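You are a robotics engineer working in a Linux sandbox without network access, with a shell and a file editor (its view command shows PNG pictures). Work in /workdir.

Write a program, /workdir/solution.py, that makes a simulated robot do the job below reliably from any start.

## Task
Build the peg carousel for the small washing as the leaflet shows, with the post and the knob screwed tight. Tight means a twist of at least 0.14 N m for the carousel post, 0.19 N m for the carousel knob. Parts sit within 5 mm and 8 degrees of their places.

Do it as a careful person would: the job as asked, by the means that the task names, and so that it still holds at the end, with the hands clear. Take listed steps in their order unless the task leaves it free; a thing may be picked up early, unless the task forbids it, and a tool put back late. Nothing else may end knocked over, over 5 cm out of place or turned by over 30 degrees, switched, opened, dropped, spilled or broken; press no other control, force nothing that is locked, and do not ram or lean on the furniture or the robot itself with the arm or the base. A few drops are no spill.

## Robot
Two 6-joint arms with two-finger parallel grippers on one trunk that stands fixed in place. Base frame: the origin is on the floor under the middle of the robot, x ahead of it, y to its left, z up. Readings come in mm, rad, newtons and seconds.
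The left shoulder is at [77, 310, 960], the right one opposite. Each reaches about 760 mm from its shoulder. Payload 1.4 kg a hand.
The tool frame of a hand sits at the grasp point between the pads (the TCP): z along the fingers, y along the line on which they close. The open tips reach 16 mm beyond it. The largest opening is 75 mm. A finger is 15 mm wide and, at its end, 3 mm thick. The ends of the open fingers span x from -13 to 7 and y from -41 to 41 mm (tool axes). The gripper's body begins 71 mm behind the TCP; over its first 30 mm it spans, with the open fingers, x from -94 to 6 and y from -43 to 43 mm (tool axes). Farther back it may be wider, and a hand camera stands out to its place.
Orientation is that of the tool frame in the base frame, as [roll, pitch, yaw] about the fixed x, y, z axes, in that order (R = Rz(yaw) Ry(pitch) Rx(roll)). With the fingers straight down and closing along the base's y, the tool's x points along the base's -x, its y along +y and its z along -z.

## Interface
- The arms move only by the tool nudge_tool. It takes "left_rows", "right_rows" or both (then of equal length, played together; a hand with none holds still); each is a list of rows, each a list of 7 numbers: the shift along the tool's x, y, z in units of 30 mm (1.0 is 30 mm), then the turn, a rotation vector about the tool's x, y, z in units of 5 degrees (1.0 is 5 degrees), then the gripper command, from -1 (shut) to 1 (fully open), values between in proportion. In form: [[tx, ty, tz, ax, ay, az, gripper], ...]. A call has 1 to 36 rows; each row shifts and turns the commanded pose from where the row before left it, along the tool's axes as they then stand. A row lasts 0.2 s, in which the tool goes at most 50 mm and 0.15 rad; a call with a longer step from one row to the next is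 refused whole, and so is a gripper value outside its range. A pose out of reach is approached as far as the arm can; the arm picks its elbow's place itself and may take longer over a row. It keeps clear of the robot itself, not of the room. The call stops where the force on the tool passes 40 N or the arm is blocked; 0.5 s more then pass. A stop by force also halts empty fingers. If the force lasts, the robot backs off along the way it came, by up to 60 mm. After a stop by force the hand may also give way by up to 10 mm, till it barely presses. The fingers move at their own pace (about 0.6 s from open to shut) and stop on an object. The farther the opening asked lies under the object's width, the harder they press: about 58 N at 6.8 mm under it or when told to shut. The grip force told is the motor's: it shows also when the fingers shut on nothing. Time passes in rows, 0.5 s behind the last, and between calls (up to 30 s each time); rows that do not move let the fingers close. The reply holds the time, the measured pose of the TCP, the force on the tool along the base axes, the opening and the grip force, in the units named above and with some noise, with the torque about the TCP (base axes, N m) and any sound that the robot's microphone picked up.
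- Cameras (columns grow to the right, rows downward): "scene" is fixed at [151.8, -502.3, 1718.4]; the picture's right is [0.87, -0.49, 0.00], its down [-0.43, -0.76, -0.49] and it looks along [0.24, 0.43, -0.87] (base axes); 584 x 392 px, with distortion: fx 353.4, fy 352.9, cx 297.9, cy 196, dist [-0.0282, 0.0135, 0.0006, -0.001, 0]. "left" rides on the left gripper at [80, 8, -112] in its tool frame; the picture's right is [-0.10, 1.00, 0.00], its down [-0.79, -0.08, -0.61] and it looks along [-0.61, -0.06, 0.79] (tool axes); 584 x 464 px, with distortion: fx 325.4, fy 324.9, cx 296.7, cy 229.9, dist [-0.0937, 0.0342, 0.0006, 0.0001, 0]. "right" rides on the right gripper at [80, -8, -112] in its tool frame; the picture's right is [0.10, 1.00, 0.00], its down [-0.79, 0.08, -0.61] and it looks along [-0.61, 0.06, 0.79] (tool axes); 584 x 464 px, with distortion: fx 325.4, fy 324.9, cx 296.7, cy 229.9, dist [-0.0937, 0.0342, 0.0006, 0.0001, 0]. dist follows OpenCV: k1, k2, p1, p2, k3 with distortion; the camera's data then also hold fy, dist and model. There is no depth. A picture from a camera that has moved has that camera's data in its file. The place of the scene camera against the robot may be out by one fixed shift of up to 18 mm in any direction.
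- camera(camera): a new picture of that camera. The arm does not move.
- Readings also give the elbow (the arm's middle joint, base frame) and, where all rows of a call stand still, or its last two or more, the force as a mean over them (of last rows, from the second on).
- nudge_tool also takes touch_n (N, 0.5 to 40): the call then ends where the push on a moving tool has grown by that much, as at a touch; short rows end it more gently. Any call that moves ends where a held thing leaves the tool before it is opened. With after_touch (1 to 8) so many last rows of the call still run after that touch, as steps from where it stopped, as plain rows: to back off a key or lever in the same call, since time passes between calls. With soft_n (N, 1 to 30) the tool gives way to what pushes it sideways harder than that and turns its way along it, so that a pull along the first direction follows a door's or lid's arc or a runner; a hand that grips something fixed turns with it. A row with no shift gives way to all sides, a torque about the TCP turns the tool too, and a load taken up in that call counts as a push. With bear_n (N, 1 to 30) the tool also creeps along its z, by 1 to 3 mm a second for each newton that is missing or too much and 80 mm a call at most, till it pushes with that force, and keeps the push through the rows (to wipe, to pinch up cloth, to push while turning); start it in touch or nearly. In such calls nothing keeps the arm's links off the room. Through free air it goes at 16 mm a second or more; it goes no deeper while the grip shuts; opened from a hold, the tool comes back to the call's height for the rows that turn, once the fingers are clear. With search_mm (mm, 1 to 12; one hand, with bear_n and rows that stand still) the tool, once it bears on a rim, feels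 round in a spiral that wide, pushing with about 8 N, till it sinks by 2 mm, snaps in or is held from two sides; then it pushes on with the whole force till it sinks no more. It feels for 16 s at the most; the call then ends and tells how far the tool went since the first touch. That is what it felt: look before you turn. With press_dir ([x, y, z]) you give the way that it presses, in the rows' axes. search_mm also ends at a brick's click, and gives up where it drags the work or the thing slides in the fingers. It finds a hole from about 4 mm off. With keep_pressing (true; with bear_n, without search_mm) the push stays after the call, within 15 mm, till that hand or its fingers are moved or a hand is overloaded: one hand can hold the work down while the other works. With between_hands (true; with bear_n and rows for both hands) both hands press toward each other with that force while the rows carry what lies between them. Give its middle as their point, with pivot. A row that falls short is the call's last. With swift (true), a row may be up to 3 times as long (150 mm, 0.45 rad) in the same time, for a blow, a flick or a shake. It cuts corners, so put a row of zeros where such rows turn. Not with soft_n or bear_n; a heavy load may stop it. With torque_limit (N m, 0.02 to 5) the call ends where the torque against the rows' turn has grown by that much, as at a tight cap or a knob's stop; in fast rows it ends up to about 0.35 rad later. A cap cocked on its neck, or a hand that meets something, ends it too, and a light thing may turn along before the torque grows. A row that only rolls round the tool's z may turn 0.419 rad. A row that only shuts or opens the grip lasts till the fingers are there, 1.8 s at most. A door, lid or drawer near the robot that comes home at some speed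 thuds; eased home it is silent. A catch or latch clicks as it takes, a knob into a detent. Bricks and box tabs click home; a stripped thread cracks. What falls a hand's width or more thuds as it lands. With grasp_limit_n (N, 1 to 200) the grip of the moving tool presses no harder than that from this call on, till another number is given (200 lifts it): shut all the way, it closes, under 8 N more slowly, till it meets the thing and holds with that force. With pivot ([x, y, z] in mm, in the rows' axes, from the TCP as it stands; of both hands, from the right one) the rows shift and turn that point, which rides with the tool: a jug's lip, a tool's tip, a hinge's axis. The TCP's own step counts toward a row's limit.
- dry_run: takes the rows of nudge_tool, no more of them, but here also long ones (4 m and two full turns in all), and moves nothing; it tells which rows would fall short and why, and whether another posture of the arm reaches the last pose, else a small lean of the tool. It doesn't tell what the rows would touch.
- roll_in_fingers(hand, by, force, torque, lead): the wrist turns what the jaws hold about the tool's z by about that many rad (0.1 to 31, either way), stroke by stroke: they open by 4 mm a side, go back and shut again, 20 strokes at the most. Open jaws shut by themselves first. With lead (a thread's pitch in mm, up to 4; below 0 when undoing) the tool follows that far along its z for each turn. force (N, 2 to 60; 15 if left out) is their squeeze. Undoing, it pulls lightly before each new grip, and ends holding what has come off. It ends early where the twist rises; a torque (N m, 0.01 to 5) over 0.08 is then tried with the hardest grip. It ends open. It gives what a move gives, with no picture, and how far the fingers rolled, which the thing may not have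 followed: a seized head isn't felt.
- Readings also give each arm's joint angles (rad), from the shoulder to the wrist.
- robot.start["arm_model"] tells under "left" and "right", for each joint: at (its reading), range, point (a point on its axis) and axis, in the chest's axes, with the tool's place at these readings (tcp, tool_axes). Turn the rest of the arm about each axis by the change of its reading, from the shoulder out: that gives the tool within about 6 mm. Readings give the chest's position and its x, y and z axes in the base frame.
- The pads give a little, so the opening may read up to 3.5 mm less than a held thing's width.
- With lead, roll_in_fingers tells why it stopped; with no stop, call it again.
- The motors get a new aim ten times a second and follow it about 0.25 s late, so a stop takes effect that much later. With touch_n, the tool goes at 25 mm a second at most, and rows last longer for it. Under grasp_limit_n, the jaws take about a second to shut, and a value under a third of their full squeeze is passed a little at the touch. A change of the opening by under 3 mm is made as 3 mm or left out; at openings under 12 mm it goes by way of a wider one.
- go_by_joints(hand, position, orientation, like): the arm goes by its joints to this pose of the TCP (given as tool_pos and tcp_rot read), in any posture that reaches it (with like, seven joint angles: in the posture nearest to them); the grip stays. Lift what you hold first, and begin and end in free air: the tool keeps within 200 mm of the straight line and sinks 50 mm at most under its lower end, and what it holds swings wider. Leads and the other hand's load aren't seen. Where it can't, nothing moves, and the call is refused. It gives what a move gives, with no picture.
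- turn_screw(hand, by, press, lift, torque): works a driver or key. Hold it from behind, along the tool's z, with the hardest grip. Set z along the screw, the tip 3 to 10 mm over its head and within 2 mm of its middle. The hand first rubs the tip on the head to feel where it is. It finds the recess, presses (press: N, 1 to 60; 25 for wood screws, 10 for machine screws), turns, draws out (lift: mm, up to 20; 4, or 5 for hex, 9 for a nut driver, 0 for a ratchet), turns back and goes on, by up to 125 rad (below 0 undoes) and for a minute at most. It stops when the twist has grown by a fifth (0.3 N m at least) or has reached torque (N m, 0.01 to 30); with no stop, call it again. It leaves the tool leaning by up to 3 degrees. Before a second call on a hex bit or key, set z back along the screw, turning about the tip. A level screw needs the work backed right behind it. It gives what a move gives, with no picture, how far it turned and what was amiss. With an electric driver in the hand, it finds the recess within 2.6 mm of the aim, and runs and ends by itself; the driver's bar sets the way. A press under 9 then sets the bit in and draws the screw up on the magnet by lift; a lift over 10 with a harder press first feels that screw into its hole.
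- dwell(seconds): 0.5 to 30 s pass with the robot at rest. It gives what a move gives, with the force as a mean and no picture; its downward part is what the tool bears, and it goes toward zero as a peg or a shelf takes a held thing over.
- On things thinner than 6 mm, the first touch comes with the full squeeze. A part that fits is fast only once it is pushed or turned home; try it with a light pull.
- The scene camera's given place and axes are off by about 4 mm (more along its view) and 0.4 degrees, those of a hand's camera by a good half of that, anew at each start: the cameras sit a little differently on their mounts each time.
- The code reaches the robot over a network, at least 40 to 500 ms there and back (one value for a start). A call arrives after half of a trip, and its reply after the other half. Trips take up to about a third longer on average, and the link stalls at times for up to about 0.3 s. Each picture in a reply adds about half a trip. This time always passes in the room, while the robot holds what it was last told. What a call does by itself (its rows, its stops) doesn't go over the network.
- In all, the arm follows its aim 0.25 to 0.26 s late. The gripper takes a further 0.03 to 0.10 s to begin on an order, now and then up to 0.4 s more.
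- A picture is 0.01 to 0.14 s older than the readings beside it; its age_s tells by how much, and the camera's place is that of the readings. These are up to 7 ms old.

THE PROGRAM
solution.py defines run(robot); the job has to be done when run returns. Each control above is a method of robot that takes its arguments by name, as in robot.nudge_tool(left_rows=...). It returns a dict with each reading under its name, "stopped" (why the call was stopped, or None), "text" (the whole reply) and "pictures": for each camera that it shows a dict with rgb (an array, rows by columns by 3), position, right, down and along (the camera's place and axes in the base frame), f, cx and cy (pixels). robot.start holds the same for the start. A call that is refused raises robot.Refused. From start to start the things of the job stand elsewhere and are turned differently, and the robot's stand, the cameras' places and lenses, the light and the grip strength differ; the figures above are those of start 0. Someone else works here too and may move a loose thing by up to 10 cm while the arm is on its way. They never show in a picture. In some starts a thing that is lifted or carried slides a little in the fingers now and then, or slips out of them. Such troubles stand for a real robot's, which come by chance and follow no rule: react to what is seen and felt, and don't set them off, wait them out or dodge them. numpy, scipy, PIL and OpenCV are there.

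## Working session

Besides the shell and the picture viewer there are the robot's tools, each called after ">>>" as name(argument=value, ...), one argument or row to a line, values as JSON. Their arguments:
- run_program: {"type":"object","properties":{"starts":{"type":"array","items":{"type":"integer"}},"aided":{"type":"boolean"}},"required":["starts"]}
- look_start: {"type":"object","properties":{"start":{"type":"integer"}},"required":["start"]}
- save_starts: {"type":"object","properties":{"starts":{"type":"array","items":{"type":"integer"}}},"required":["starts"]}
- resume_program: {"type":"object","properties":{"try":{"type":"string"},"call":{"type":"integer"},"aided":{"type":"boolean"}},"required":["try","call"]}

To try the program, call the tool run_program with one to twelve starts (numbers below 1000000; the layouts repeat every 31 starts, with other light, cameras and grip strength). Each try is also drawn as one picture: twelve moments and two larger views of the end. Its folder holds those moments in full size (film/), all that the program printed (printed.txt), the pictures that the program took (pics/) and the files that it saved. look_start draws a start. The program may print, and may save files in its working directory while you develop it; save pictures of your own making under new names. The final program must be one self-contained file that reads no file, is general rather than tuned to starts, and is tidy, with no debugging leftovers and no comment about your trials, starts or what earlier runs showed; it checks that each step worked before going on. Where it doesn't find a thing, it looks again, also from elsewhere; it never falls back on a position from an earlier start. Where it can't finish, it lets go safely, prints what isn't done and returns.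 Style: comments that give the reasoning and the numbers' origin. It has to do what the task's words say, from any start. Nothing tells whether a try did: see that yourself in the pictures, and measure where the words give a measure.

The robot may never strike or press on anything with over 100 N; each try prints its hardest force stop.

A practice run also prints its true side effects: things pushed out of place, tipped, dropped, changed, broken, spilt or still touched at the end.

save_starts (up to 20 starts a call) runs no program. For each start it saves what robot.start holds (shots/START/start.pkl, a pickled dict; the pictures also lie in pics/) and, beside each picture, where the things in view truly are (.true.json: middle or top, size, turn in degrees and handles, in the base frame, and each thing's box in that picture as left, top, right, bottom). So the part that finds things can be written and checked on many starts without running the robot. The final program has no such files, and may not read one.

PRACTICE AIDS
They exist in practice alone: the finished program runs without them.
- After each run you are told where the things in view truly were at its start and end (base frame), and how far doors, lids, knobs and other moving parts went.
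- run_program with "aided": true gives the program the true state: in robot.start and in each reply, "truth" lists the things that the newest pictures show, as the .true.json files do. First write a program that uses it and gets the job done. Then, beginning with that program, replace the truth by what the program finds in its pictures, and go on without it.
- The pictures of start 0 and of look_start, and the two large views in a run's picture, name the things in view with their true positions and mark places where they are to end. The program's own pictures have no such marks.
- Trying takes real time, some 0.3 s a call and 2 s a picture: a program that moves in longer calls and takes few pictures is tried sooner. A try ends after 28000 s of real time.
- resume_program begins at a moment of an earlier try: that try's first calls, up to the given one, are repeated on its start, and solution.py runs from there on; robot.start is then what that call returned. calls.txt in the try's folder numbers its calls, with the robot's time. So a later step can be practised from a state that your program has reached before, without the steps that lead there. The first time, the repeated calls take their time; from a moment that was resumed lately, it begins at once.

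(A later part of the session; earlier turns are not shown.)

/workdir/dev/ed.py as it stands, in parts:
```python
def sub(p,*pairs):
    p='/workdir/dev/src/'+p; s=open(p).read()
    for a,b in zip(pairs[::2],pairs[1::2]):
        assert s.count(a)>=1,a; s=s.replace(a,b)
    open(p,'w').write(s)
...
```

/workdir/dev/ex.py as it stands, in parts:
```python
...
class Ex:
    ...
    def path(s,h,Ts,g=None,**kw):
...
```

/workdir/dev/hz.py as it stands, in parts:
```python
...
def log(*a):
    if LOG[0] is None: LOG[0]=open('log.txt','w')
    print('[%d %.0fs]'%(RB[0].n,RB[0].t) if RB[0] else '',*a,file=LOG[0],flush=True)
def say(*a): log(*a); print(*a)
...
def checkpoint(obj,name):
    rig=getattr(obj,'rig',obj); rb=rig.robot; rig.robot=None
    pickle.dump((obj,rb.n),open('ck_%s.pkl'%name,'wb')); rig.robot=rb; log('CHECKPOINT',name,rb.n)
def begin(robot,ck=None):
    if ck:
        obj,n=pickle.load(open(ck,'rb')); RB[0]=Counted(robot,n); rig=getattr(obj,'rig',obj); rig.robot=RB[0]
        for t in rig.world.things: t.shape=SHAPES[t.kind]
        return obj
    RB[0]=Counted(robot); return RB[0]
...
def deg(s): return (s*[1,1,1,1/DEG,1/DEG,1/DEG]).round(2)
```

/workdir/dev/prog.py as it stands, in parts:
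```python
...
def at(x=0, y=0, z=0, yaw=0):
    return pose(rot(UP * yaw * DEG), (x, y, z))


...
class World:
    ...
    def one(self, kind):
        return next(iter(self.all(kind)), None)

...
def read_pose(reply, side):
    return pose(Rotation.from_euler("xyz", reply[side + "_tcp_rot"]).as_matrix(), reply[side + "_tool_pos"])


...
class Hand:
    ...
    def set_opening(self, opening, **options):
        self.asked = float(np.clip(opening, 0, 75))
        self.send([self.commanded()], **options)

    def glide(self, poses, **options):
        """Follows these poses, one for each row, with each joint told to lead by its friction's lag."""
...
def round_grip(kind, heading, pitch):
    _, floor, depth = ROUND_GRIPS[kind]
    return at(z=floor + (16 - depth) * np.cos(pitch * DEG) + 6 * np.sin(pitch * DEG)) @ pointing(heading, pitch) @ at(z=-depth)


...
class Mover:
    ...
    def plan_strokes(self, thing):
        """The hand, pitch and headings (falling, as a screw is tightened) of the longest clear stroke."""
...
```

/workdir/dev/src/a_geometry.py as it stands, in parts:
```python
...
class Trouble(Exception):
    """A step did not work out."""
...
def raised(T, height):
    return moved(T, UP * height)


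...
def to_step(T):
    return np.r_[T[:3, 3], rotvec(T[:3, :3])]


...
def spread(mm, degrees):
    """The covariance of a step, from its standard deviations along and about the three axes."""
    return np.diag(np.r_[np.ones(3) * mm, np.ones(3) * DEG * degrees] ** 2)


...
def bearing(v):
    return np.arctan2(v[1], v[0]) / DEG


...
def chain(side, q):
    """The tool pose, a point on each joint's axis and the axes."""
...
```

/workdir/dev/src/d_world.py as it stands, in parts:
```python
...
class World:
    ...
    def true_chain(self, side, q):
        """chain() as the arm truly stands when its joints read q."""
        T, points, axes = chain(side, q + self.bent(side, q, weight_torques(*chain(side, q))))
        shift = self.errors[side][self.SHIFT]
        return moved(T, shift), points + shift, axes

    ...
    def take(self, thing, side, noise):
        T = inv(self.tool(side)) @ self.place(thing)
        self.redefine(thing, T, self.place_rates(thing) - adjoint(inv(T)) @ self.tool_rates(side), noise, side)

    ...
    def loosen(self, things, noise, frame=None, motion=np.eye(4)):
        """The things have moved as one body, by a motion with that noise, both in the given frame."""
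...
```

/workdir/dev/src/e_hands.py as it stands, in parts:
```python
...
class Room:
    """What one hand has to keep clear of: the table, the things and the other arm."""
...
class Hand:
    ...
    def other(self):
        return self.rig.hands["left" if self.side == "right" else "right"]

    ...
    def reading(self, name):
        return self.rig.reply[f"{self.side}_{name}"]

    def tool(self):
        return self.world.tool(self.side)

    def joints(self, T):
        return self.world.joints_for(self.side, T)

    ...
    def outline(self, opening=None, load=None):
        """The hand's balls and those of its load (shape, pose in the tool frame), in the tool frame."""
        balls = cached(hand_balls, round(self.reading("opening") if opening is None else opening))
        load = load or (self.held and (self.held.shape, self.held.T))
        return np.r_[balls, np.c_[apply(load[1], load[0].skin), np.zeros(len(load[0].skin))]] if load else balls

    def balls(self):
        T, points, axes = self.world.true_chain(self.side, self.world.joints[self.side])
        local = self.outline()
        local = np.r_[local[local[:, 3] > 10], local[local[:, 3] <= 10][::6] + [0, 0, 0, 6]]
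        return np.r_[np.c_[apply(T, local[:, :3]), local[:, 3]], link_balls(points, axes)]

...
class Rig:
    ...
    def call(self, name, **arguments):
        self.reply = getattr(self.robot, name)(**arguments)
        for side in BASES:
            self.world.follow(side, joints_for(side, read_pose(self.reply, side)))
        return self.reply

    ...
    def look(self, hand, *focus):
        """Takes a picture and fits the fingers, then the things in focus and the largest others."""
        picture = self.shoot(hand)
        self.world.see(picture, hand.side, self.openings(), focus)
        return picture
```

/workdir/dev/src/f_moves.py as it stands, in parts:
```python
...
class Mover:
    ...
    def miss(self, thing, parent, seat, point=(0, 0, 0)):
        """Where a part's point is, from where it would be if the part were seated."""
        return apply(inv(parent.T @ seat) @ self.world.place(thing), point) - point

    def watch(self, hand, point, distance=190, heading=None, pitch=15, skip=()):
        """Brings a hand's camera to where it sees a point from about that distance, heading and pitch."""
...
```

```bash
cd /workdir/dev; cat src/e_hands.py
```

```text
# ------------------------------------------------------------------------------------- hands

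def read_pose(reply, side):
    return pose(Rotation.from_euler("xyz", reply[side + "_tcp_rot"]).as_matrix(), reply[side + "_tool_pos"])


def eased(n):
    """n fractions of a way that begins and ends slowly."""
    t = np.arange(1, n + 1) / n
    return t - 0.7 * np.sin(2 * np.pi * t) / (2 * np.pi)


class Room:
    """What one hand has to keep clear of: the table, the things and the other arm."""

    def __init__(self, hand, ignore=(), other=True):
        self.world, self.side = hand.world, hand.side
        self.other = hand.other.balls() if other else np.zeros((1, 4))
        things = [t for t in self.world.things if t not in ignore and t.holder != self.side]
        self.bodies = [(t.shape, inv(self.world.place(t))) for t in things]

    def clearance(self, q, local):
        """The least gap (mm, up to 40) of an arm whose joints read q and whose hand is these balls."""
        T, points, axes = self.world.true_chain(self.side, q)
        links = link_balls(points, axes)
        centres, radii = np.r_[apply(T, local[:, :3]), links[:, :3]], np.r_[local[:, 3], links[:, 3]]
        gap = min(40.0, (centres[:, 2] - radii).min() - TABLE_Z,
                  (cdist(centres, self.other[:, :3]) - radii[:, None] - self.other[:, 3]).min() - 10)
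        for shape, back in self.bodies:
            p = apply(back, centres)
            near = np.linalg.norm(np.maximum(np.maximum(shape.low - p, p - shape.high), 0), axis=1) - radii < gap
            if near.any():
                gap = min(gap, (shape.distance(p[near]) - radii[near]).min())
        return gap


class Hand:
    """One arm. Its poses are true ones; the filter's errors turn them into what has to be commanded."""
    LAG = np.array([0.12, 0.3, 0.25, 0.45, 0.5, 0.55]) * DEG  # friction leaves a joint so far behind
    # How far a joint has to come in one direction for its lag to be the same each time.
    RUN_UP = np.array([1.1, 1.2, 1.2, 1.6, 1.8, 2.0]) * DEG
    LEVERS = np.array([450, 450, 400, 250, 170, 100])  # mm that the hand goes for a rad of each joint

    def __init__(self, rig, side):
        self.rig, self.world, self.side = rig, rig.world, side
        self.command = read_pose(rig.reply, side)
        self.asked = 75.0  # the opening that the fingers are told
        self.way = np.zeros(6)  # the way (-1 to 1) that each joint is told to lead
        self.bias, self.arrivals = np.zeros(6), 0  # what the arrivals at this place have taught

    @property
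    def other(self):
        return self.rig.hands["left" if self.side == "right" else "right"]

    @property
    def held(self):
        return next((t for t in self.world.things if t.holder == self.side), None)

    def reading(self, name):
        return self.rig.reply[f"{self.side}_{name}"]

    def tool(self):
        return self.world.tool(self.side)

    def joints(self, T):
        return self.world.joints_for(self.side, T)

    def reaches(self, T, spare=0.02):
        return self.world.joint_room(self.side, self.joints(T)) > spare

    def outline(self, opening=None, load=None):
        """The hand's balls and those of its load (shape, pose in the tool frame), in the tool frame."""
        balls = cached(hand_balls, round(self.reading("opening") if opening is None else opening))
        load = load or (self.held and (self.held.shape, self.held.T))
        return np.r_[balls, np.c_[apply(load[1], load[0].skin), np.zeros(len(load[0].skin))]] if load else balls

    def balls(self):
        T, points, axes = self.world.true_chain(self.side, self.world.joints[self.side])
        local = self.outline()
        local = np.r_[local[local[:, 3] > 10], local[local[:, 3] <= 10][::6] + [0, 0, 0, 6]]
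        return np.r_[np.c_[apply(T, local[:, :3]), local[:, 3]], link_balls(points, axes)]

    # Commands

    def send(self, path, **options):
        """Plays these joint angles, one for each row, and tells why the robot stopped, if it did."""
        poses, last = [], self.command
        for q in path:
            poses += between(last, chain(self.side, q)[0], 46, 8)
            last = poses[-1]
        for first in range(0, len(poses), 36):
            rows = []
            for T in poses[first:first + 36]:
                step = to_step(inv(self.command) @ T)
                rows.append([float(v) for v in (*step[:3] / 30, *step[3:] / DEG / 5, self.asked / 37.5 - 1)])
                self.command = T
            stopped = self.rig.call("nudge_tool", **{self.side + "_rows": rows}, **options)["stopped"]
            if stopped:
                self.command = read_pose(self.rig.reply, self.side)
                return stopped
        return None

    def commanded(self):
        return joints_for(self.side, self.command)

    def run(self, corners, pace=32, **options):
        """Goes through these joint angles, slowing down at each; pace is the mean mm a row."""
        path, last = [], self.commanded()
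        for q in corners:
            n = int(np.ceil(np.linalg.norm((q - last) * self.LEVERS) / pace + 0.01))
            path += [last + t * (q - last) for t in eased(n)]
            last = q
        return self.send(path, **options)

    def set_opening(self, opening, **options):
        self.asked = float(np.clip(opening, 0, 75))
        self.send([self.commanded()], **options)

    def glide(self, poses, **options):
        """Follows these poses, one for each row, with each joint told to lead by its friction's lag."""
        path, last = [], self.commanded() - self.bias - self.way * self.LAG
        for T in poses:
            q = self.joints(T)
            self.way = np.clip(self.way + (q - last) / (0.15 * DEG), -1, 1)
            path.append(q + self.bias + self.way * self.LAG)
            last = q
        return self.send(path, **options)

    def aim(self):
        """The true pose that the command stands for."""
        return self.world.true_chain(self.side, self.commanded() - self.bias - self.way * self.LAG)[0]

    def slide(self, T, pace=12, **options):
        return self.glide(between(self.aim(), T, pace, pace / 3), **options)

    def arrive(self, T, onward=-UP, point=(0, 0, 0), within=0.5, tries=3):
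        """Brings a point of the tool frame to its place at T; a try scatters by about 0.5 mm.

        Each try takes the same run-up, in the way that each joint will go on (onward), and adds a
        share of what was missing the last time.
        """
        q = self.joints(T)
        ahead = self.joints(moved(T, 5 * onward)) - q
        self.way = np.where(np.abs(ahead) > 0.03 * DEG, np.sign(ahead), np.where(self.way < 0, -1.0, 1.0))
        for _ in range(tries):
            aim = q + self.bias + self.way * self.LAG
            if self.send([aim - self.way * self.RUN_UP * k for k in (1, 1, 0.5, 0.15, 0)]):
                raise Trouble("the hand met something")
            self.arrivals += 1
            gain = max(1 / self.arrivals, 0.4)
            self.bias = np.clip(self.bias + gain * (q - self.world.joints[self.side]), -DEG, DEG)
            miss = np.linalg.norm((apply(self.tool(), point) - apply(T, point)) * [1, 1, 0.4])
            if miss < within:
                break
        return miss

    # Ways through the room

    def route(self, goal, local, room):
        """The corners of a clear way to these joint angles: the shortest over poses higher up and farther in."""
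        nodes = [self.world.joints[self.side], goal]
        ends = [self.world.true_chain(self.side, q)[0] for q in nodes]
        gaps = [room.clearance(q, local) for q in nodes]
        for T, up, inward in itertools.product(ends, (0, 35, 80, 140, 220), (-50, 0, 50, 110, 190)):
            out = (T[:3, 3] - BASES[self.side]) * [1, 1, 0]
            radius = np.linalg.norm(out)
            for pitch in (0, 15, 30, 45) if radius - inward > 170 else ():
                q = self.joints(pose(rot(np.cross(out, UP) / radius * pitch * DEG) @ T[:3, :3],
                                     T[:3, 3] + up * UP - inward * out / radius))
                if self.world.joint_room(self.side, q) > 0.03:
                    nodes += [q] if room.clearance(q, local) > 14 else []
                    break

        def clear(a, b):
            n = int(np.linalg.norm((b - a) * self.LEVERS) / 14) + 2
            for t in sorted(np.arange(1, n) / n, key=lambda t: abs(t - 0.5)):
                q = a + t * (b - a)
                # 14 mm cover the arm's lag and swing; near its ends the way may be as tight as they are.
                needed = min(14, *(g - 1 + 0.15 * np.linalg.norm((q - e) * self.LEVERS) for g, e in zip(gaps, nodes)))
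                if room.clearance(q, local) < needed:
                    return False
            return True

        cost, checked = cdist(np.array(nodes) * self.LEVERS, np.array(nodes) * self.LEVERS) + 40, set()
        while True:
            length, before = dijkstra(cost, indices=1, return_predecessors=True)
            if np.isinf(length[0]):
                return None
            path = [0]
            while path[-1] != 1:
                path.append(before[path[-1]])
            for edge in zip(path, path[1:]):
                if edge not in checked and not clear(*(nodes[i] for i in edge)):
                    cost[edge] = cost[edge[::-1]] = np.inf
                    break
                checked.add(edge)
            else:
                return [nodes[i] for i in path[1:]]

    def travel(self, T, opening=None):
        """Goes to T by a clear way; the fingers take the opening on the way."""
        widest = max(self.reading("opening"), opening or 0)
        local = np.r_[self.outline(), self.outline(widest)] if widest > self.reading("opening") + 3 else self.outline()
        corners = self.route(self.joints(T), local, Room(self)) if self.reaches(T, 0) else None
        if corners is None:
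            raise NoWay("there is no clear way for the hand")
        if opening is not None:
            self.asked = opening
        self.way, self.bias, self.arrivals = np.zeros(6), np.zeros(6), 0
        if self.run(corners):
            raise Trouble("the hand met something")


class Rig:
    """The robot's two hands and cameras, with the filter that is fed by them."""

    def __init__(self, robot):
        self.robot, self.reply = robot, robot.start
        mounts = {s: inv(read_pose(self.reply, s)) @ Picture(self.reply["pictures"][s]).given for s in BASES}
        self.world = World(mounts, {s: joints_for(s, read_pose(self.reply, s)) for s in BASES})
        self.hands = {side: Hand(self, side) for side in BASES}

    def call(self, name, **arguments):
        self.reply = getattr(self.robot, name)(**arguments)
        for side in BASES:
            self.world.follow(side, joints_for(side, read_pose(self.reply, side)))
        return self.reply

    def openings(self):
        return {side: hand.reading("opening") for side, hand in self.hands.items()}

    def shoot(self, hand):
        picture = Picture(self.robot.camera(camera=hand.side)["pictures"][hand.side])
        self.world.follow(hand.side, joints_for(hand.side, picture.given @ inv(self.world.mounts[hand.side])))
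        return picture

    def look(self, hand, *focus):
        """Takes a picture and fits the fingers, then the things in focus and the largest others."""
        picture = self.shoot(hand)
        self.world.see(picture, hand.side, self.openings(), focus)
        return picture
```

```bash
cd /workdir/dev; cat src/f_moves.py; cat hz.py dl.py ed.py build.py; cat ../solution.py
```

```text
# --------------------------------------------------------------------------- taking and fitting

# For each round part: the width that is gripped, the height (on the part) of the fingers' lowest
# corner, and how far beyond the TCP the pads meet the part's axis.
ROUND_GRIPS = {"foot": (6.2, 24.8, 12.5), "post": (14, 162, 2), "hub": (24, 29, 8), "disc": (36, 4.5, 12),
               "knob": (34, 3, 9), "peg": (21, 48.5, 10)}
DISH_SLANT = 24.4  # its wall goes out by 10 mm in 22 mm


def round_grip(kind, heading, pitch):
    _, floor, depth = ROUND_GRIPS[kind]
    return at(z=floor + (16 - depth) * np.cos(pitch * DEG) + 6 * np.sin(pitch * DEG)) @ pointing(heading, pitch) @ at(z=-depth)


class Grasp:
    """A hand's pose T in a part's frame, the width that it meets there and how wide it opens for it."""

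    def __init__(self, T, width, cost, spare=16):
        self.T, self.width, self.cost, self.opening = T, width, cost, width + spare


def grasps(thing, pitches=(0, 10, 20, 30, 40, 50, 60)):
    """The ways to take a part that stands upright. Steep hands see more and hang their camera higher."""
    for pitch in pitches:
        if thing.kind == "arm":
            for heading, x, lean in itertools.product((0, 180), (-25, 5), (0, -12, 12, -22, 22)):
                yield Grasp(at(x, 0, 28) @ pointing(heading) @ turn(x=lean, y=-pitch * 0) @ turn(y=pitch) @ at(z=-8),
                            9.7, pitch + 2 * abs(lean))
            continue
        for heading in range(0, 360, 15):
            if thing.kind == "dish":
                for s in (-1, 1):
                    yield Grasp(at(yaw=heading) @ at(0, s * 61.5, 15.5) @ turn(x=-s * DISH_SLANT) @ pointing(0, pitch) @ at(z=-11),
                                2.9, pitch)
            else:
                yield Grasp(round_grip(thing.kind, heading, pitch), ROUND_GRIPS[thing.kind][0], pitch)


def strain(hand, poses):
    """A cost for these tool poses that grows towards the joints' ends; infinite where one is out of reach."""
    cost = 0.0
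    for T in poses:
        q = hand.world.rough_joints(hand.side, T)
        room = hand.world.joint_room(hand.side, q)
        if room < 0.04:
            return np.inf
        cost = max(cost, 2 / room + 8 * q[5] ** 2 + 15 * q[4] ** 2)
    return cost


class Mover:
    """Takes parts and fits them onto or into others."""
    STAND_OFF = 32  # mm that a hand stays back along its fingers before it takes and after it lets go

    def __init__(self, robot):
        self.rig = Rig(robot)
        self.world, self.hands = self.rig.world, self.rig.hands

    def plan(self, things, lift, targets, drop, hands=None, pitches=(0, 10, 20, 30, 40, 50, 60)):
        """The easiest (hand, thing, grasp, target) that is in reach and clear at both ends.

        The thing is drawn up by lift, and comes down by drop onto one of targets(thing): poses in the base frame.
        """
        options = []
        back = at(z=-self.STAND_OFF)
        for hand, thing in itertools.product(hands or self.hands.values(), things):
            places = targets(thing)
            for grasp in grasps(thing, pitches):
                T = thing.T @ grasp.T
                cost = grasp.cost + strain(hand, (T, T @ back, raised(T, lift)))
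                for k, P in enumerate(places if cost < np.inf else ()):
                    options.append((cost + strain(hand, (raised(P @ grasp.T, drop), P @ grasp.T)), hand, thing, grasp, k, P))
        verdicts, rooms = {}, {}

        def clear(hand, thing, grasp, P, height):
            key = hand.side, thing, grasp, P.tobytes()
            if key not in verdicts:
                room = rooms.setdefault((hand.side, thing), Room(hand, [thing]))
                T, local = P @ grasp.T, cached(hand_balls, round(grasp.opening))
                verdicts[key] = all(room.clearance(hand.joints(pose), local) > 0.5
                                    for pose in (T, T @ back, raised(T, height / 2), raised(T, height)))
            return verdicts[key]

        for cost, hand, thing, grasp, k, P in sorted((o for o in options if o[0] < np.inf), key=lambda o: o[0]):
            if clear(hand, thing, grasp, thing.T, lift) and clear(hand, thing, grasp, raised(P, 3), drop):
                return hand, thing, grasp, k
        raise Trouble(f"no hand can carry the {things[0].kind}")

    def grip(self, hand, thing, grasp):
        hand.travel(thing.T @ grasp.T @ at(z=-self.STAND_OFF), grasp.opening + 4)
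        self.rig.look(hand, thing)
        hand.asked = grasp.opening
        hand.arrive(thing.T @ grasp.T @ at(z=-20), hand.tool()[:3, 2], within=1, tries=2)
        self.rig.look(hand, thing)
        hand.slide(thing.T @ grasp.T)
        hand.set_opening(0)
        if abs(hand.reading("opening") - grasp.width + 1) > 3.2:
            raise Trouble(f"the fingers missed the {thing.kind}")
        self.world.take(thing, hand.side, spread(0.7, 1.5))

    def let_go(self, hand, opening):
        hand.set_opening(opening)
        hand.slide(hand.tool() @ at(z=-self.STAND_OFF))

    def align(self, hand, parent, seat, height, point=(0, 0, 0), within=0.35):
        """Brings the held part that high over its seat, till a picture shows its point within the bound."""
        thing = hand.held
        for _ in range(5):
            hand.arrive(parent.T @ raised(seat, height) @ inv(thing.T), point=apply(thing.T, point), within=0.8 * within)
            self.rig.look(hand, parent)
            miss = self.miss(thing, parent, seat, point)
            if np.hypot(miss[0], miss[1]) < within:
                break
        return miss

    def miss(self, thing, parent, seat, point=(0, 0, 0)):
        """Where a part's point is, from where it would be if the part were seated."""
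        return apply(inv(parent.T @ seat) @ self.world.place(thing), point) - point

    def watch(self, hand, point, distance=190, heading=None, pitch=15, skip=()):
        """Brings a hand's camera to where it sees a point from about that distance, heading and pitch."""
        room, local, mount = Room(hand), hand.outline(75), self.world.mount(hand.side)
        radial = bearing(point - BASES[hand.side])
        options = []
        for turned, tipped, far, angle in itertools.product(range(-90, 91, 15), range(0, 51, 10), (1, 1.25, 1.6, 2.2), (15, 30)):
            R = pointing(radial + turned, tipped)
            seen = mount[:3, 3] + far * distance * np.array([-np.sin(angle * DEG), 0, np.cos(angle * DEG)])
            T = at(*point) @ R @ at(*-seen)
            off = abs(wrap(radial + turned - (radial if heading is None else heading)))
            if not any(abs(wrap(radial + turned - h)) < 25 for h in skip):
                options.append((strain(hand, [T]) + 0.6 * off + 0.7 * abs(tipped + angle - 20 - pitch) + 70 * far, T))
        for cost, T in sorted((o for o in options if o[0] < np.inf), key=lambda o: o[0]):
            if room.clearance(hand.joints(T), local) > 16:
                try:
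                    hand.travel(T, 75)
                    return bearing(T[:3, 2] - T[:3, 0])
                except NoWay:
                    continue
        raise Trouble("no camera can get a view")

    def drag_foot(self, hand, goal):
        """Slides the foot by its stud. It takes about 12 N, at which the soft arm trails by some 50 mm."""
        foot = self.world.one("foot")
        goal = at(*goal[:2], TABLE_Z, yaw_of(foot.T))
        _, _, grasp, _ = self.plan([foot], 5, lambda _: [goal], 5, [hand])
        self.grip(hand, foot, grasp)
        aim = self.world.place(foot)
        for _ in range(6):
            rest = (goal[:3, 3] - self.world.place(foot)[:3, 3]) * [1, 1, 0]
            if np.linalg.norm(rest) < 8:
                break
            aim = moved(aim, rest)
            hand.slide(raised(aim, 10) @ grasp.T, 10)
        for _ in range(2):
            hand.slide(at(*self.world.place(foot)[:2, 3], TABLE_Z, yaw_of(foot.T if not foot.holder else self.world.place(foot))) @ grasp.T, 10)
        P = self.world.place(foot)
        self.world.reset(foot, at(*P[:2, 3], TABLE_Z, yaw_of(P)), spread([3, 3, 0.05], [0.03, 0.03, 0.01]))
        self.let_go(hand, 30)
        self.rig.look(hand, foot)

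    def plan_strokes(self, thing):
        """The hand, pitch and headings (falling, as a screw is tightened) of the longest clear stroke."""
        best = (0,)
        centre, local = at(*self.world.place(thing)[:3, 3]), cached(hand_balls, ROUND_GRIPS[thing.kind][0] + 14)
        for hand, pitch in itertools.product(self.hands.values(), range(0, 51, 5)):
            room = Room(hand, [thing], other=False)
            headings = bearing(centre[:3, 3] - BASES[hand.side]) + np.arange(90, -91, -6)

            def free(heading):
                T = centre @ round_grip(thing.kind, heading, pitch)
                return strain(hand, (T, raised(T, 4), raised(T, -7))) < np.inf and room.clearance(hand.joints(T), local) > 0.5

            for usable, run in itertools.groupby(headings, free):
                run = list(run)
                if usable and len(run) - pitch / 10 > best[0]:
                    best = (len(run) - pitch / 10, hand, pitch, run)
        if best[0] < 2:
            raise Trouble(f"no hand can turn the {thing.kind}")
        return best[1:]
"""dev harness: call counting, checkpoints, logs"""
import os, traceback
from dl import *
class Counted:
    def __init__(s,robot,n=0): s.rb=robot; s.start=robot.start; s.Refused=robot.Refused; s.n=n; s.truth=robot.start.get('truth'); s.pics=0; s.t=robot.start.get('time_s',0)
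    def __getattr__(s,name):
        f=getattr(s.rb,name)
        def g(**k):
            s.n+=1; r=f(**k)
            if r.get('truth'): s.truth=r['truth']
            if name=='camera': s.pics+=1
            s.t=r.get('time_s',s.t)
            if r.get('stopped'): log('STOPPED',r['stopped'])
            return r
        return g
LOG=[None]; RB=[None]; LOOKS=[]
def log(*a):
    if LOG[0] is None: LOG[0]=open('log.txt','w')
    print('[%d %.0fs]'%(RB[0].n,RB[0].t) if RB[0] else '',*a,file=LOG[0],flush=True)
def say(*a): log(*a); print(*a)
_fit=World.fit; _see=World.see; FITS=[]
def fit(s,picture,side,thing,others,*a,**k):
    f=_fit(s,picture,side,thing,others,*a,**k)
    if f.count>=12: FITS.append('%s%s %.2f%s/%.1f'%((thing.kind[:5] if thing else 'fing'),'*' if thing and thing.holder else '',f.quality,'' if f.colour>.6 else '(c%.1f)'%f.colour,np.linalg.norm(f.step[:3])))
    return f
def see(s,picture,side,openings,*a,**k):
    FITS.clear(); r=_see(s,picture,side,openings,*a,**k)
    if RB[0]:
        log('look',len(LOOKS),side,' '.join(FITS)); back=inv(s.tool(side)@s.mount(side))
        LOOKS.append(dict(pic=RB[0].pics,side=side,open=dict(openings),tools={h:back@s.tool(h) for h in BASES},things=[(t.kind,back@s.place(t)) for t in s.things],lens=(picture.focal,picture.centre,picture.dist)))
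        cv2.imwrite('look%03d.png'%(len(LOOKS)-1),picture.rgb[...,::-1]); pickle.dump(LOOKS,open('looks.pkl','wb'))
    return r
World.fit=fit; World.see=see
def checkpoint(obj,name):
    rig=getattr(obj,'rig',obj); rb=rig.robot; rig.robot=None
    pickle.dump((obj,rb.n),open('ck_%s.pkl'%name,'wb')); rig.robot=rb; log('CHECKPOINT',name,rb.n)
def begin(robot,ck=None):
    if ck:
        obj,n=pickle.load(open(ck,'rb')); RB[0]=Counted(robot,n); rig=getattr(obj,'rig',obj); rig.robot=RB[0]
        for t in rig.world.things: t.shape=SHAPES[t.kind]
        return obj
    RB[0]=Counted(robot); return RB[0]
def compare(world,kinds=None):
    out=[]
    for k,T,t in truth_poses(RB[0].truth or []):
        if kinds and k not in kinds or not world.all(k): continue
        c=lambda th:apply(world.place(th),(th.shape.low+th.shape.high)/2)
        th=min(world.all(k),key=lambda th:np.linalg.norm(c(th)-t['centre']))
        out.append('%s %s tilt %s yaw %s d%s'%(k,np.array(t['centre']),t['tilt'],t['yaw'],(c(th)-t['centre']).round(1)))
    return '; '.join(out)
_arr=Hand.arrive
def arrive(s,T,*a,**k):
    m=_arr(s,T,*a,**k); log('arrive',s.side,'%.2f'%m); return m
Hand.arrive=arrive
def st(h): return '%s p%s op %.1f F%s M%s'%(h.side,h.tool()[:3,3].round(1),h.reading('opening'),h.reading('contact_force'),h.reading('ft_torque'))
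def deg(s): return (s*[1,1,1,1/DEG,1/DEG,1/DEG]).round(2)
"""dev helpers: truth -> things, overlays"""
import pickle, json, time, sys
import numpy as np, cv2
import prog
from prog import *
from sheet import sheet
np.set_printoptions(precision=2,suppress=True,linewidth=170)
KIND={'carousel foot':'foot','drip dish':'dish','carousel hub':'hub','carousel arm':'arm','hanging peg':'peg','clamp disc':'disc'}
def truth_poses(things):
    out=[]
    for t in things:
        k=KIND.get(t['name'])
        if k: out.append((k,at(t['centre'][0],t['centre'][1],t['foot_top_z'][0],t['yaw']),t))
    return out
def seed(world,things,sig=0.5):
    P=truth_poses(things); flat=lambda mm,d:spread([mm,mm,0.05],[0.03,0.03,d])
    for k,T,t in P:
        if t['tilt']>45:
            T=at(*t['centre'],t['yaw'])@turn(x=90)@at(z=-17); world.add(k,T,spread(2,5))
        else: world.add(k,T,flat(sig,0.7))
    hub=world.one('hub').T; tray=world.add('peg tray',hub@at(-68,99),flat(1,0.7))
    post=world.add('post',tray.T@POST_HOLDER,spread([1.5,1.5,.1],[1,1,.01]))
    arms=[a for a in world.all('arm') if tilt_of(a.T)<5]; far=max(arms,key=lambda a:a.T[0,3])
    world.add('knob',far.T@at(-1.6,49.4),flat(2,.01))
    world.add('arm tray',far.T@inv(ARM_RESTS[-1]),flat(1.5,1))
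def overlay(pic,bodies,k=2,hands=2,flip=True):
    im=cv2.resize(pic.rgb[...,::-1],None,fx=k,fy=k,interpolation=cv2.INTER_CUBIC)
    for i,(s,T) in enumerate(bodies):
        if not len(s.points) and not len(s.cones): continue
        p,_=seen_edges(pic,s,T,bodies[:i]+bodies[i+1:] if len(s.corners) else [])
        if len(p):
            for u in (pic.pixels(apply(T,p))+.5)*k-.5: cv2.circle(im,(int(u[0]*16),int(u[1]*16)),10,(0,0,255),-1,cv2.LINE_AA,4)
    return im[::-1,::-1].copy() if flip else im
def read_pose(r,side): return pose(Rotation.from_euler('xyz',r[side+'_tcp_rot']).as_matrix(),r[side+'_tool_pos'])
def shot(s): return pickle.load(open(f'/workdir/shots/{s}/start.pkl','rb'))
def shot_truth(s): return json.load(open(f'/workdir/shots/{s}/pics/000_scene.true.json'))['things']
def sub(p,*pairs):
    p='/workdir/dev/src/'+p; s=open(p).read()
    for a,b in zip(pairs[::2],pairs[1::2]):
        assert s.count(a)>=1,a; s=s.replace(a,b)
    open(p,'w').write(s)
def cut(p,a,b,new):
    p='/workdir/dev/src/'+p; s=open(p).read(); i=s.index(a); j=s.index(b,i) if b else len(s)
    open(p,'w').write(s[:i]+new+s[j:])
import glob,sys
s=''.join(open(f).read() for f in sorted(glob.glob('/workdir/dev/src/*.py')))
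open('/workdir/dev/prog.py','w').write(s)
import sys; sys.path.insert(0,'/workdir/dev')
from hz import *
def run(robot):
    M=begin(robot,'/workdir/runs/009_start0/ck_pressed.pkl'); W=M.world; L,R=M.hands['left'],M.hands['right']; h=R
    for x in (L,R): x.way,x.bias,x.arrivals=np.zeros(6),np.zeros(6),0
    foot,post=W.one('foot'),W.one('post'); seat=at(z=32,yaw=15*M.k)
    h.slide(foot.T@raised(seat,-2)@inv(post.T),pace=3); M.rig.look(L,foot,post)
    W.seat(post,foot,raised(seat,-2.5),spread([.2,.2,.5],[.3,.3,.01])); M.let_go(h,34)
    h,pitch,hs=M.plan_strokes(post); say(h.side,pitch,hs[0],hs[-1])
    R.travel(pose(pointing(0,10)[:3,:3],[300,-250,1000]))
    T=lambda hd,dz=0:raised(at(*post.T[:3,3])@round_grip('post',hd,pitch),dz)
    mid=len(hs)//2
    L.travel(at(*post.T[:3,3])@round_grip('post',hs[mid],pitch+20)@at(z=-32),44); M.rig.look(L,post); L.slide(T(hs[mid])); M.rig.look(L,post)
    M.watch(R,foot.T[:3,3]+[0,0,55],200); M.rig.look(R,foot,post); say(M.miss(post,foot,seat))
    L.asked=28; L.glide([T(x) for x in hs[mid::-1]]); checkpoint(M,'ready'); M.hs=hs; M.pitch=pitch
    for k in range(14):
        e0=(L.tool()[:3,3]-T(hs[0])[:3,3]).round(1)
        L.set_opening(0); m0=L.reading('ft_torque')[2]
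        stop=L.glide([T(x,-1) for x in hs],torque_limit=0.25); hd=bearing(-L.tool()[:3,0])
        say(k,e0,'turned %.0f'%(hs[0]-hd),(L.tool()[:3,3]-T(hd)[:3,3]).round(1),L.reading('contact_force'),m0,L.reading('ft_torque')[2],stop)
        if stop: break
        L.set_opening(28); W.loosen([post],spread([.05,.05,.7],[.01,.01,.01])); M.rig.look(R,foot,post); log(M.miss(post,foot,seat),[(t['name'],t['centre'],t['yaw']) for t in RB[0].truth if 'post' in t['name'] or 'foot' in t['name']])
        L.glide([T(x) for x in hs[::-2]]+[T(hs[0])],swift=False); checkpoint(M,'s%d'%k)
    checkpoint(M,'stop'); say(M.rig.reply['text'][-200:])
```

View /workdir/start0/pics/000_scene.png

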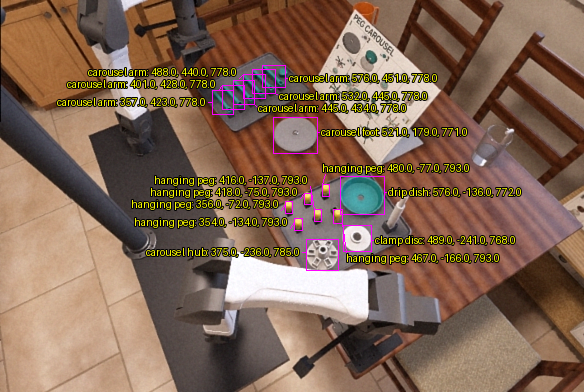

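```bash
cd /workdir/runs; ls; ls 014_start0 | head -50; cat 014_start0/printed.txt | cut -c1-250 | tail -30; ls /workdir/v | head -50
```

```text
003_start0
004_start0
005_start22
006_start0
007_start0
007_start5
007_start9
008_start6
008_start9
009_start0
010_start0
011_start0
012_start22
013_start0
014_start0
calls.txt
ck_ready.pkl
ck_s0.pkl
ck_s1.pkl
ck_s2.pkl
ck_s3.pkl
ck_s4.pkl
ck_stop.pkl
film
film.png
log.txt
look000.png
look001.png
look002.png
look003.png
look004.png
look005.png
look006.png
look007.png
look008.png
looks.pkl
pics
printed.txt
solution.py
left 0 62.62746917173904 -117.37253082826096
[ 0.    0.23 -1.9 ]
0 [-0.4 -0.7 -0.8] turned 158 [-0.8 -0.6 -2.6] [2.8, -2.0, 5.9] -0.06 0.05 None
1 [-4.2  0.4 -6.8] turned 164 [-0.9  1.6 -9. ] [2.8, -0.7, 5.5] -0.04 0.06 None
2 [-14.4  -0.1 -12.4] turned 165 [  0.   16.9 -14.2] [5.0, 3.3, 2.6] -0.05 0.1 None
3 [ -5.5   7.2 -17.4] turned 167 [ -4.5   6.4 -17.9] [2.7, -0.5, 3.0] 0.08 0.06 None
4 [ -9.3   4.8 -22.7] turned 170 [ -2.3  10.8 -25.1] [2.5, 1.0, 3.4] -0.24 0.07 None
5 [-12.    3.9 -28.4] turned 155 [ -3.5  17.  -29.7] [-1.4, 2.8, 0.2] -0.38 -0.04 stopped in row 25 (left hand): the torque grew by the amount asked; the commanded pose is now the measured one
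[0.0, -0.0, 960.0]
chest axes: [[1.0, 0.0, 0.0], [0.0, 1.0, -0.0001], [0.0, 0.0001, 1.0]]
stopped in row 25 (left hand): the torque grew by the amount asked; the commanded pose is now the measured one
a.png
b.png
sheet0.jpg
sheet1.jpg
sheet2.jpg
sheet3.jpg
truth.txt
```

```bash
cd /workdir/runs; tail -22 014_start0/calls.txt | cut -c1-260; cat 014_start0/log.txt | cut -c1-220 | head -40
```

```text
106 166.9 s nudge_tool
107 172.6 s nudge_tool
108 173.6 s nudge_tool
109 173.7 s camera
110 179.6 s nudge_tool
111 180.6 s nudge_tool
112 187.2 s nudge_tool
113 188.2 s nudge_tool
114 188.4 s camera
115 189.5 s nudge_tool
116 190.3 s nudge_tool
117 191.3 s nudge_tool
118 192.3 s nudge_tool
119 192.7 s camera
120 198.8 s nudge_tool
121 199.8 s nudge_tool
122 205.8 s nudge_tool
123 206.8 s nudge_tool
124 206.9 s camera
125 213.2 s nudge_tool
126 214.2 s nudge_tool
127 221.9 s nudge_tool
[90 128s] look 0 left fing 0.90/0.0 dish 0.59/0.6 foot 0.80/0.2 peg t 0.53/0.3 hub 0.55/0.1 post* 0.73/1.8 peg 0.84/0.1 peg 0.87/0.1 peg 0.65/0.0
[92 131s] left 0 62.62746917173904 -117.37253082826096
[95 141s] look 1 left fing 0.77/0.0 peg t 0.59/1.4 hub 0.59/0.7 post 0.60/0.6 dish 0.75/0.8 disc 0.69/0.1 peg 0.71/0.0 peg 0.58/0.1 peg 0.58/0.4
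[97 144s] look 2 left fing 0.74/0.0 dish 0.80/3.0 hub 0.61/1.3 post 0.59/0.5 peg t 0.64/0.0 foot 0.64/0.1 disc 0.62/0.1 peg 0.69/0.0 peg 0.62/0.1
[99 149s] look 3 right fing 0.87/0.2 dish 0.77/2.1 foot 0.86/0.2 post 0.61/0.2 arm 0.88/0.4 arm 0.74/0.0 arm t 0.73/0.3 arm 0.78/0.0 arm 0.71/0.0
[99 149s] [ 0.    0.23 -1.9 ]
[100 152s] CHECKPOINT ready 100
[102 159s] 0 [-0.4 -0.7 -0.8] turned 158 [-0.8 -0.6 -2.6] [2.8, -2.0, 5.9] -0.06 0.05 None
[104 160s] look 4 right fing 0.88/0.1 dish 0.82/0.4 foot 0.89/0.2 post 0.71/1.3 arm 0.88/0.1 arm 0.75/0.1 arm t 0.74/0.2 arm 0.76/0.0 arm 0.73/0.0
[104 160s] [-0.01  0.2  -3.12] [('carousel foot', [400.0, 124.0, 771.0], -129.0)]
[105 166s] CHECKPOINT s0 105
[107 173s] 1 [-4.2  0.4 -6.8] turned 164 [-0.9  1.6 -9. ] [2.8, -0.7, 5.5] -0.04 0.06 None
[109 174s] look 5 right fing 0.87/0.1 dish 0.81/0.2 foot 0.90/0.2 post 0.68/0.7 arm 0.88/0.2 arm 0.74/0.0 arm t 0.70/0.2 arm 0.75/0.0 arm 0.69/0.0
[109 174s] [-0.03  0.18 -3.78] [('carousel foot', [400.0, 124.0, 771.0], -129.0)]
[110 180s] CHECKPOINT s1 110
[112 187s] 2 [-14.4  -0.1 -12.4] turned 165 [  0.   16.9 -14.2] [5.0, 3.3, 2.6] -0.05 0.1 None
[114 188s] look 6 right fing 0.88/0.0 dish 0.30/1.8 foot 0.19/1.1 post 0.16/0.6 arm 0.87/0.2 arm 0.77/0.1 arm t 0.70/0.2 arm 0.76/0.0 arm 0.52/0.0
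[114 188s] [-0.03  0.18 -3.78] [('carousel foot', [398.0, 131.0, 771.0], -135.0)]
[115 190s] CHECKPOINT s2 115
[117 191s] 3 [ -5.5   7.2 -17.4] turned 167 [ -4.5   6.4 -17.9] [2.7, -0.5, 3.0] 0.08 0.06 None
[119 192s] look 7 right fing 0.88/0.0 dish 0.32/2.0 foot 0.20/1.0 post 0.18/0.6 arm 0.87/0.1 arm 0.78/0.1 arm t 0.73/0.2 arm 0.77/0.0 arm 0.52/0.0
[119 192s] [-0.03  0.18 -3.78] [('carousel foot', [398.0, 131.0, 771.0], -135.0)]
[120 199s] CHECKPOINT s3 120
[122 206s] 4 [ -9.3   4.8 -22.7] turned 170 [ -2.3  10.8 -25.1] [2.5, 1.0, 3.4] -0.24 0.07 None
[124 207s] look 8 right fing 0.87/0.0 dish 0.47/3.4 foot 0.53/4.7 post 0.85/5.1 arm 0.48/0.4 arm t 0.43/0.1 arm 0.46/0.6 arm 0.34/0.6 arm 0.53/0.2
[124 207s] [-0.17  0.16 -4.64] [('carousel foot', [398.0, 131.0, 771.0], -135.0)]
[125 213s] CHECKPOINT s4 125
[127 222s] STOPPED stopped in row 25 (left hand): the torque grew by the amount asked; the commanded pose is now the measured one
[127 222s] 5 [-12.    3.9 -28.4] turned 155 [ -3.5  17.  -29.7] [-1.4, 2.8, 0.2] -0.38 -0.04 stopped in row 25 (left hand): the torque grew by the amount asked; the commanded pose is now the measured one
[127 222s] CHECKPOINT stop 127
[127 222s] [0.0, -0.0, 960.0]
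chest axes: [[1.0, 0.0, 0.0], [0.0, 1.0, -0.0001], [0.0, 0.0001, 1.0]]
stopped in row 25 (left hand): the torque grew by the amount asked; the commanded pose is now the measured one
```

```bash
cd /workdir/dev; python3 - <<'E'
s=open('hz.py').read()
s=s.replace("""            if r.get('stopped'): log('STOPPED',r['stopped'])
""","""            extra=[l for l in r.get('text','').split('\\n') if l and not l.startswith(('left_','right_','time_s','chest','truth'))]
            if name!='camera' and (extra or r.get('stopped')): log('TEXT',extra,'| stopped' if r.get('stopped') else '')
""")
open('hz.py','w').write(s)
E
cat > /workdir/solution.py <<'E'
import sys; sys.path.insert(0,'/workdir/dev')
from hz import *
def run(robot):
    M=begin(robot,'/workdir/runs/014_start0/ck_ready.pkl'); W=M.world; L,R=M.hands['left'],M.hands['right']
    foot,post=W.one('foot'),W.one('post'); seat=at(z=32,yaw=15*M.k)
    h,pitch,hs=M.plan_strokes(post)
    T=lambda hd,dz=0:raised(at(*post.T[:3,3])@round_grip('post',hd,pitch),dz)
    L.set_opening(0)
    stop=L.glide([T(x,-1) for x in hs],torque_limit=0.25); print(M.rig.reply['text']); print(M.rig.reply.keys())
    print(deg(to_step(inv(L.command)@read_pose(M.rig.reply,'left'))))
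    L.set_opening(28); print(M.rig.reply['text'][-300:])
    print(deg(to_step(inv(L.command)@read_pose(M.rig.reply,'left'))))
    r=robot.dry_run(left_rows=[[0,0,0,0,0,5,0],[0,0,0,0,0,5,0]]); print(r['text'])
    r=robot.dry_run(left_rows=[[0,0,-8,0,0,0,0]]); print(r['text']); print(r.keys())
E
```

```text
(no output)
```

>>> resume_program(
  try="014_start0",
  call=100,
  aided=true,
)

```text
start 0: the program ran to its end; ended at 160 s after 5 calls; force stops 0; side effects: none; picture: runs/015_start0/film.png
truly, at the start (base frame, mm): carousel foot middle [521.0, 179.0, 771.0], turned -175.0 degrees; drip dish middle [576.0, -136.0, 772.0], turned -92.0 degrees; carousel hub middle [375.0, -236.0, 785.0], turned -92.0 degrees; carousel arm middle [357.0, 423.0, 778.0], turned -83.0 degrees; hanging peg middle [356.0, -72.0, 793.0], turned -92.0 degrees; carousel arm middle [401.0, 428.0, 778.0], turned -83.0 degrees; hanging peg middle [354.0, -134.0, 793.0], turned -92.0 degrees; carousel arm middle [445.0, 434.0, 778.0], turned -83.0 degrees; hanging peg middle [418.0, -75.0, 793.0], turned -92.0 degrees; carousel arm middle [488.0, 440.0, 778.0], turned -83.0 degrees; hanging peg middle [416.0, -137.0, 793.0], turned -92.0 degrees; carousel arm middle [532.0, 445.0, 778.0], turned -83.0 degrees; hanging peg middle [480.0, -77.0, 793.0], turned -92.0 degrees; carousel arm middle [576.0, 451.0, 778.0], turned -83.0 degrees; hanging peg middle [467.0, -166.0, 793.0], turned 86.0 degrees; clamp disc middle [489.0, -241.0, 768.0], turned -92.0 degrees
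truly, at the end (base frame, mm): carousel foot middle [400.0, 124.0, 771.0], turned -129.0 degrees; drip dish middle [400.0, 125.0, 786.0], turned -24.0 degrees; carousel hub middle [375.0, -236.0, 785.0], turned -92.0 degrees; carousel arm middle [357.0, 423.0, 778.0], turned -83.0 degrees; hanging peg middle [356.0, -72.0, 793.0], turned -92.0 degrees; carousel arm middle [401.0, 428.0, 778.0], turned -83.0 degrees; hanging peg middle [354.0, -134.0, 793.0], turned -92.0 degrees; carousel arm middle [445.0, 434.0, 778.0], turned -83.0 degrees; hanging peg middle [418.0, -75.0, 793.0], turned -92.0 degrees; carousel arm middle [488.0, 440.0, 778.0], turned -83.0 degrees; hanging peg middle [416.0, -137.0, 793.0], turned -92.0 degrees; carousel arm middle [532.0, 445.0, 778.0], turned -83.0 degrees; hanging peg middle [480.0, -77.0, 793.0], turned -92.0 degrees; carousel arm middle [576.0, 451.0, 778.0], turned -83.0 degrees; hanging peg middle [467.0, -166.0, 793.0], turned 86.0 degrees; clamp disc middle [489.0, -241.0, 768.0], turned -92.0 degrees
time_s: 158.9
left_tool_pos: [402.8, 105.1, 964.7]
left_tcp_rot: [3.046, 0.038, 1.41]
left_contact_force: [2.0, -3.1, 6.3]
left_ft_torque: [-0.15, 0.0, 0.02]
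left_opening: 12.6
left_grasp_force: 58.1
left_joint angles: [0.621, 0.45, 0.0, 1.33, 1.258, 1.58, -1.11]
left_elbow: [170.0, 221.1, 1198.0]
left hand out of reach, approached as far as the arm can: row 24 (row 24: the arm would meet the other arm; short by 1.0 mm and 0.105 rad)
right_tool_pos: [324.5, 47.6, 865.4]
right_tcp_rot: [3.072, 0.716, -2.306]
right_contact_force: [-0.4, -1.6, 0.6]
right_ft_torque: [0.0, 0.04, -0.02]
right_opening: 74.4
right_grasp_force: 0.1
right_joint angles: [0.906, 0.307, 0.0, 2.077, 0.04, 1.546, 0.052]
right_elbow: [121.0, -221.2, 1212.0]
left joints allow a turn about the tool's z of: [0.0, -2.094]
chest position: [-0.1, -0.1, 960.0]
chest axes: [[1.0, 0.0, 0.0001], [0.0, 1.0, 0.0], [-0.0001, 0.0, 1.0]]
dict_keys(['stopped', 'text', 'time_s', 'left_tool_pos', 'left_tcp_rot', 'left_contact_force', 'left_ft_torque', 'left_opening', 'left_grasp_force', 'left_joint angles', 'left_elbow', 'left hand out of reach, approached as far as the arm can', 'right_tool_pos', 'right_tcp_rot', 'right_contact_force', 'right_ft_torque', 'right_opening', 'right_grasp_force', 'right_joint angles', 'right_elbow', "left joints allow a turn about the tool's z of", 'chest position', 'chest axes', 'truth', 'pictures'])
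[  2.49  -1.91   3.69   0.3    0.2  -23.01]
pening: 74.4
right_grasp_force: 0.1
right_joint angles: [0.906, 0.307, 0.0, 2.077, 0.04, 1.546, 0.052]
right_elbow: [121.0, -221.2, 1212.0]
left joints allow a turn about the tool's z of: [0.0, -2.094]
chest position: [0.0, -0.1, 960.0]
chest axes: [[1.0, 0.0, 0.0], [0.0, 1.0, 0.0], [0.0, 0.0, 1.0]]
[  2.75  -4.59   6.12   0.93   0.32 -22.59]
left hand would fall short: row 1, 2 (row 1: the arm would meet the other arm; short by 0.0 mm and 0.436 rad; no clear posture reaches the last pose from here; it does with the tool turned by [-0.07, -0.244, 0.0] rad about the base axes)
left hand would fall short: row 1 (row 1: the arm would meet the other arm; short by 240.0 mm and 0.0 rad; no clear posture reaches the last pose from here)
dict_keys(['stopped', 'text', 'left hand would fall short', 'truth', 'pictures'])
```

```bash
cd /workdir/dev; python3 - <<'E'
from ed import *
sub('e_hands.py','''            stopped = self.rig.call("nudge_tool", **{self.side + "_rows": rows}, **options)["stopped"]
            if stopped:
                self.command = read_pose(self.rig.reply, self.side)
                return stopped
        return None
''','''            reply = self.rig.call("nudge_tool", **{self.side + "_rows": rows}, **options)
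            if reply["stopped"]:  # the robot then takes the measured pose for its command
                self.command = read_pose(reply, self.side)
                return reply["stopped"]
            if any(name.startswith(self.side + " hand out of reach") for name in reply):
                self.command = chain(self.side, self.world.joints[self.side] + self.bias + self.way * self.LAG)[0]
                raise Trouble("the arm fell short of a pose")
        return None
''')
sub('e_hands.py','''    def balls(self):
        T, points, axes = self.world.true_chain(self.side, self.world.joints[self.side])
''','''    def balls(self, q=None):
        T, points, axes = self.world.true_chain(self.side, self.world.joints[self.side] if q is None else q)
''')
sub('f_moves.py','''    def watch(self, hand, point, distance=190, heading=None, pitch=15, skip=()):
        """Brings a hand's camera to where it sees a point from about that distance, heading and pitch."""
        room, local, mount = Room(hand), hand.outline(75), self.world.mount(hand.side)
''','''    def watch(self, hand, point, distance=190, heading=None, pitch=15, skip=(), sweep=()):
        """Brings a hand's camera to where it sees a point from about that distance, heading and pitch.

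        It keeps away from the headings in skip and from the poses in sweep, which the other hand will take.
        """
        room, local, mount = Room(hand), hand.outline(75), self.world.mount(hand.side)
        room.other = np.concatenate([room.other] + [hand.other.balls(hand.other.joints(T)) for T in sweep])
''')
E
python3 build.py
cat > /workdir/solution.py <<'E'
import sys; sys.path.insert(0,'/workdir/dev')
from hz import *
def run(robot):
    M=begin(robot,'/workdir/runs/014_start0/ck_ready.pkl'); W=M.world; L,R=M.hands['left'],M.hands['right']
    foot,post=W.one('foot'),W.one('post'); seat=at(z=32,yaw=15*M.k)
    h,pitch,hs=M.plan_strokes(post); M.hs=hs; M.pitch=pitch
    T=lambda hd,dz=0:raised(at(*post.T[:3,3])@round_grip('post',hd,pitch),dz)
    M.watch(R,foot.T[:3,3]+[0,0,55],200,sweep=[T(x) for x in hs[::3]]); M.rig.look(R,foot,post); say(M.miss(post,foot,seat))
    for k in range(20):
        e0=(L.tool()[:3,3]-T(hs[0])[:3,3]).round(1)
        L.set_opening(0); m0=L.reading('ft_torque')[2]
        stop=L.glide([T(x,-1) for x in hs],torque_limit=0.1); hd=bearing(-L.tool()[:3,0])
        say(k,e0,'turned %.0f'%(hs[0]-hd),(L.tool()[:3,3]-T(hd)[:3,3]).round(1),L.reading('contact_force'),m0,L.reading('ft_torque')[2],stop)
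        if stop: break
        L.set_opening(28); W.loosen([post],spread([.05,.05,.7],[.01,.01,.01])); M.rig.look(R,foot,post); log(M.miss(post,foot,seat),[(t['name'],t['centre'],t['yaw']) for t in RB[0].truth if 'post' in t['name'] or 'foot' in t['name']])
        L.glide([T(x) for x in hs[::-1]]); checkpoint(M,'s%d'%k)
    checkpoint(M,'stop'); M.rig.look(R,foot,post); say(M.miss(post,foot,seat))
E
```

```text
(no output)
```

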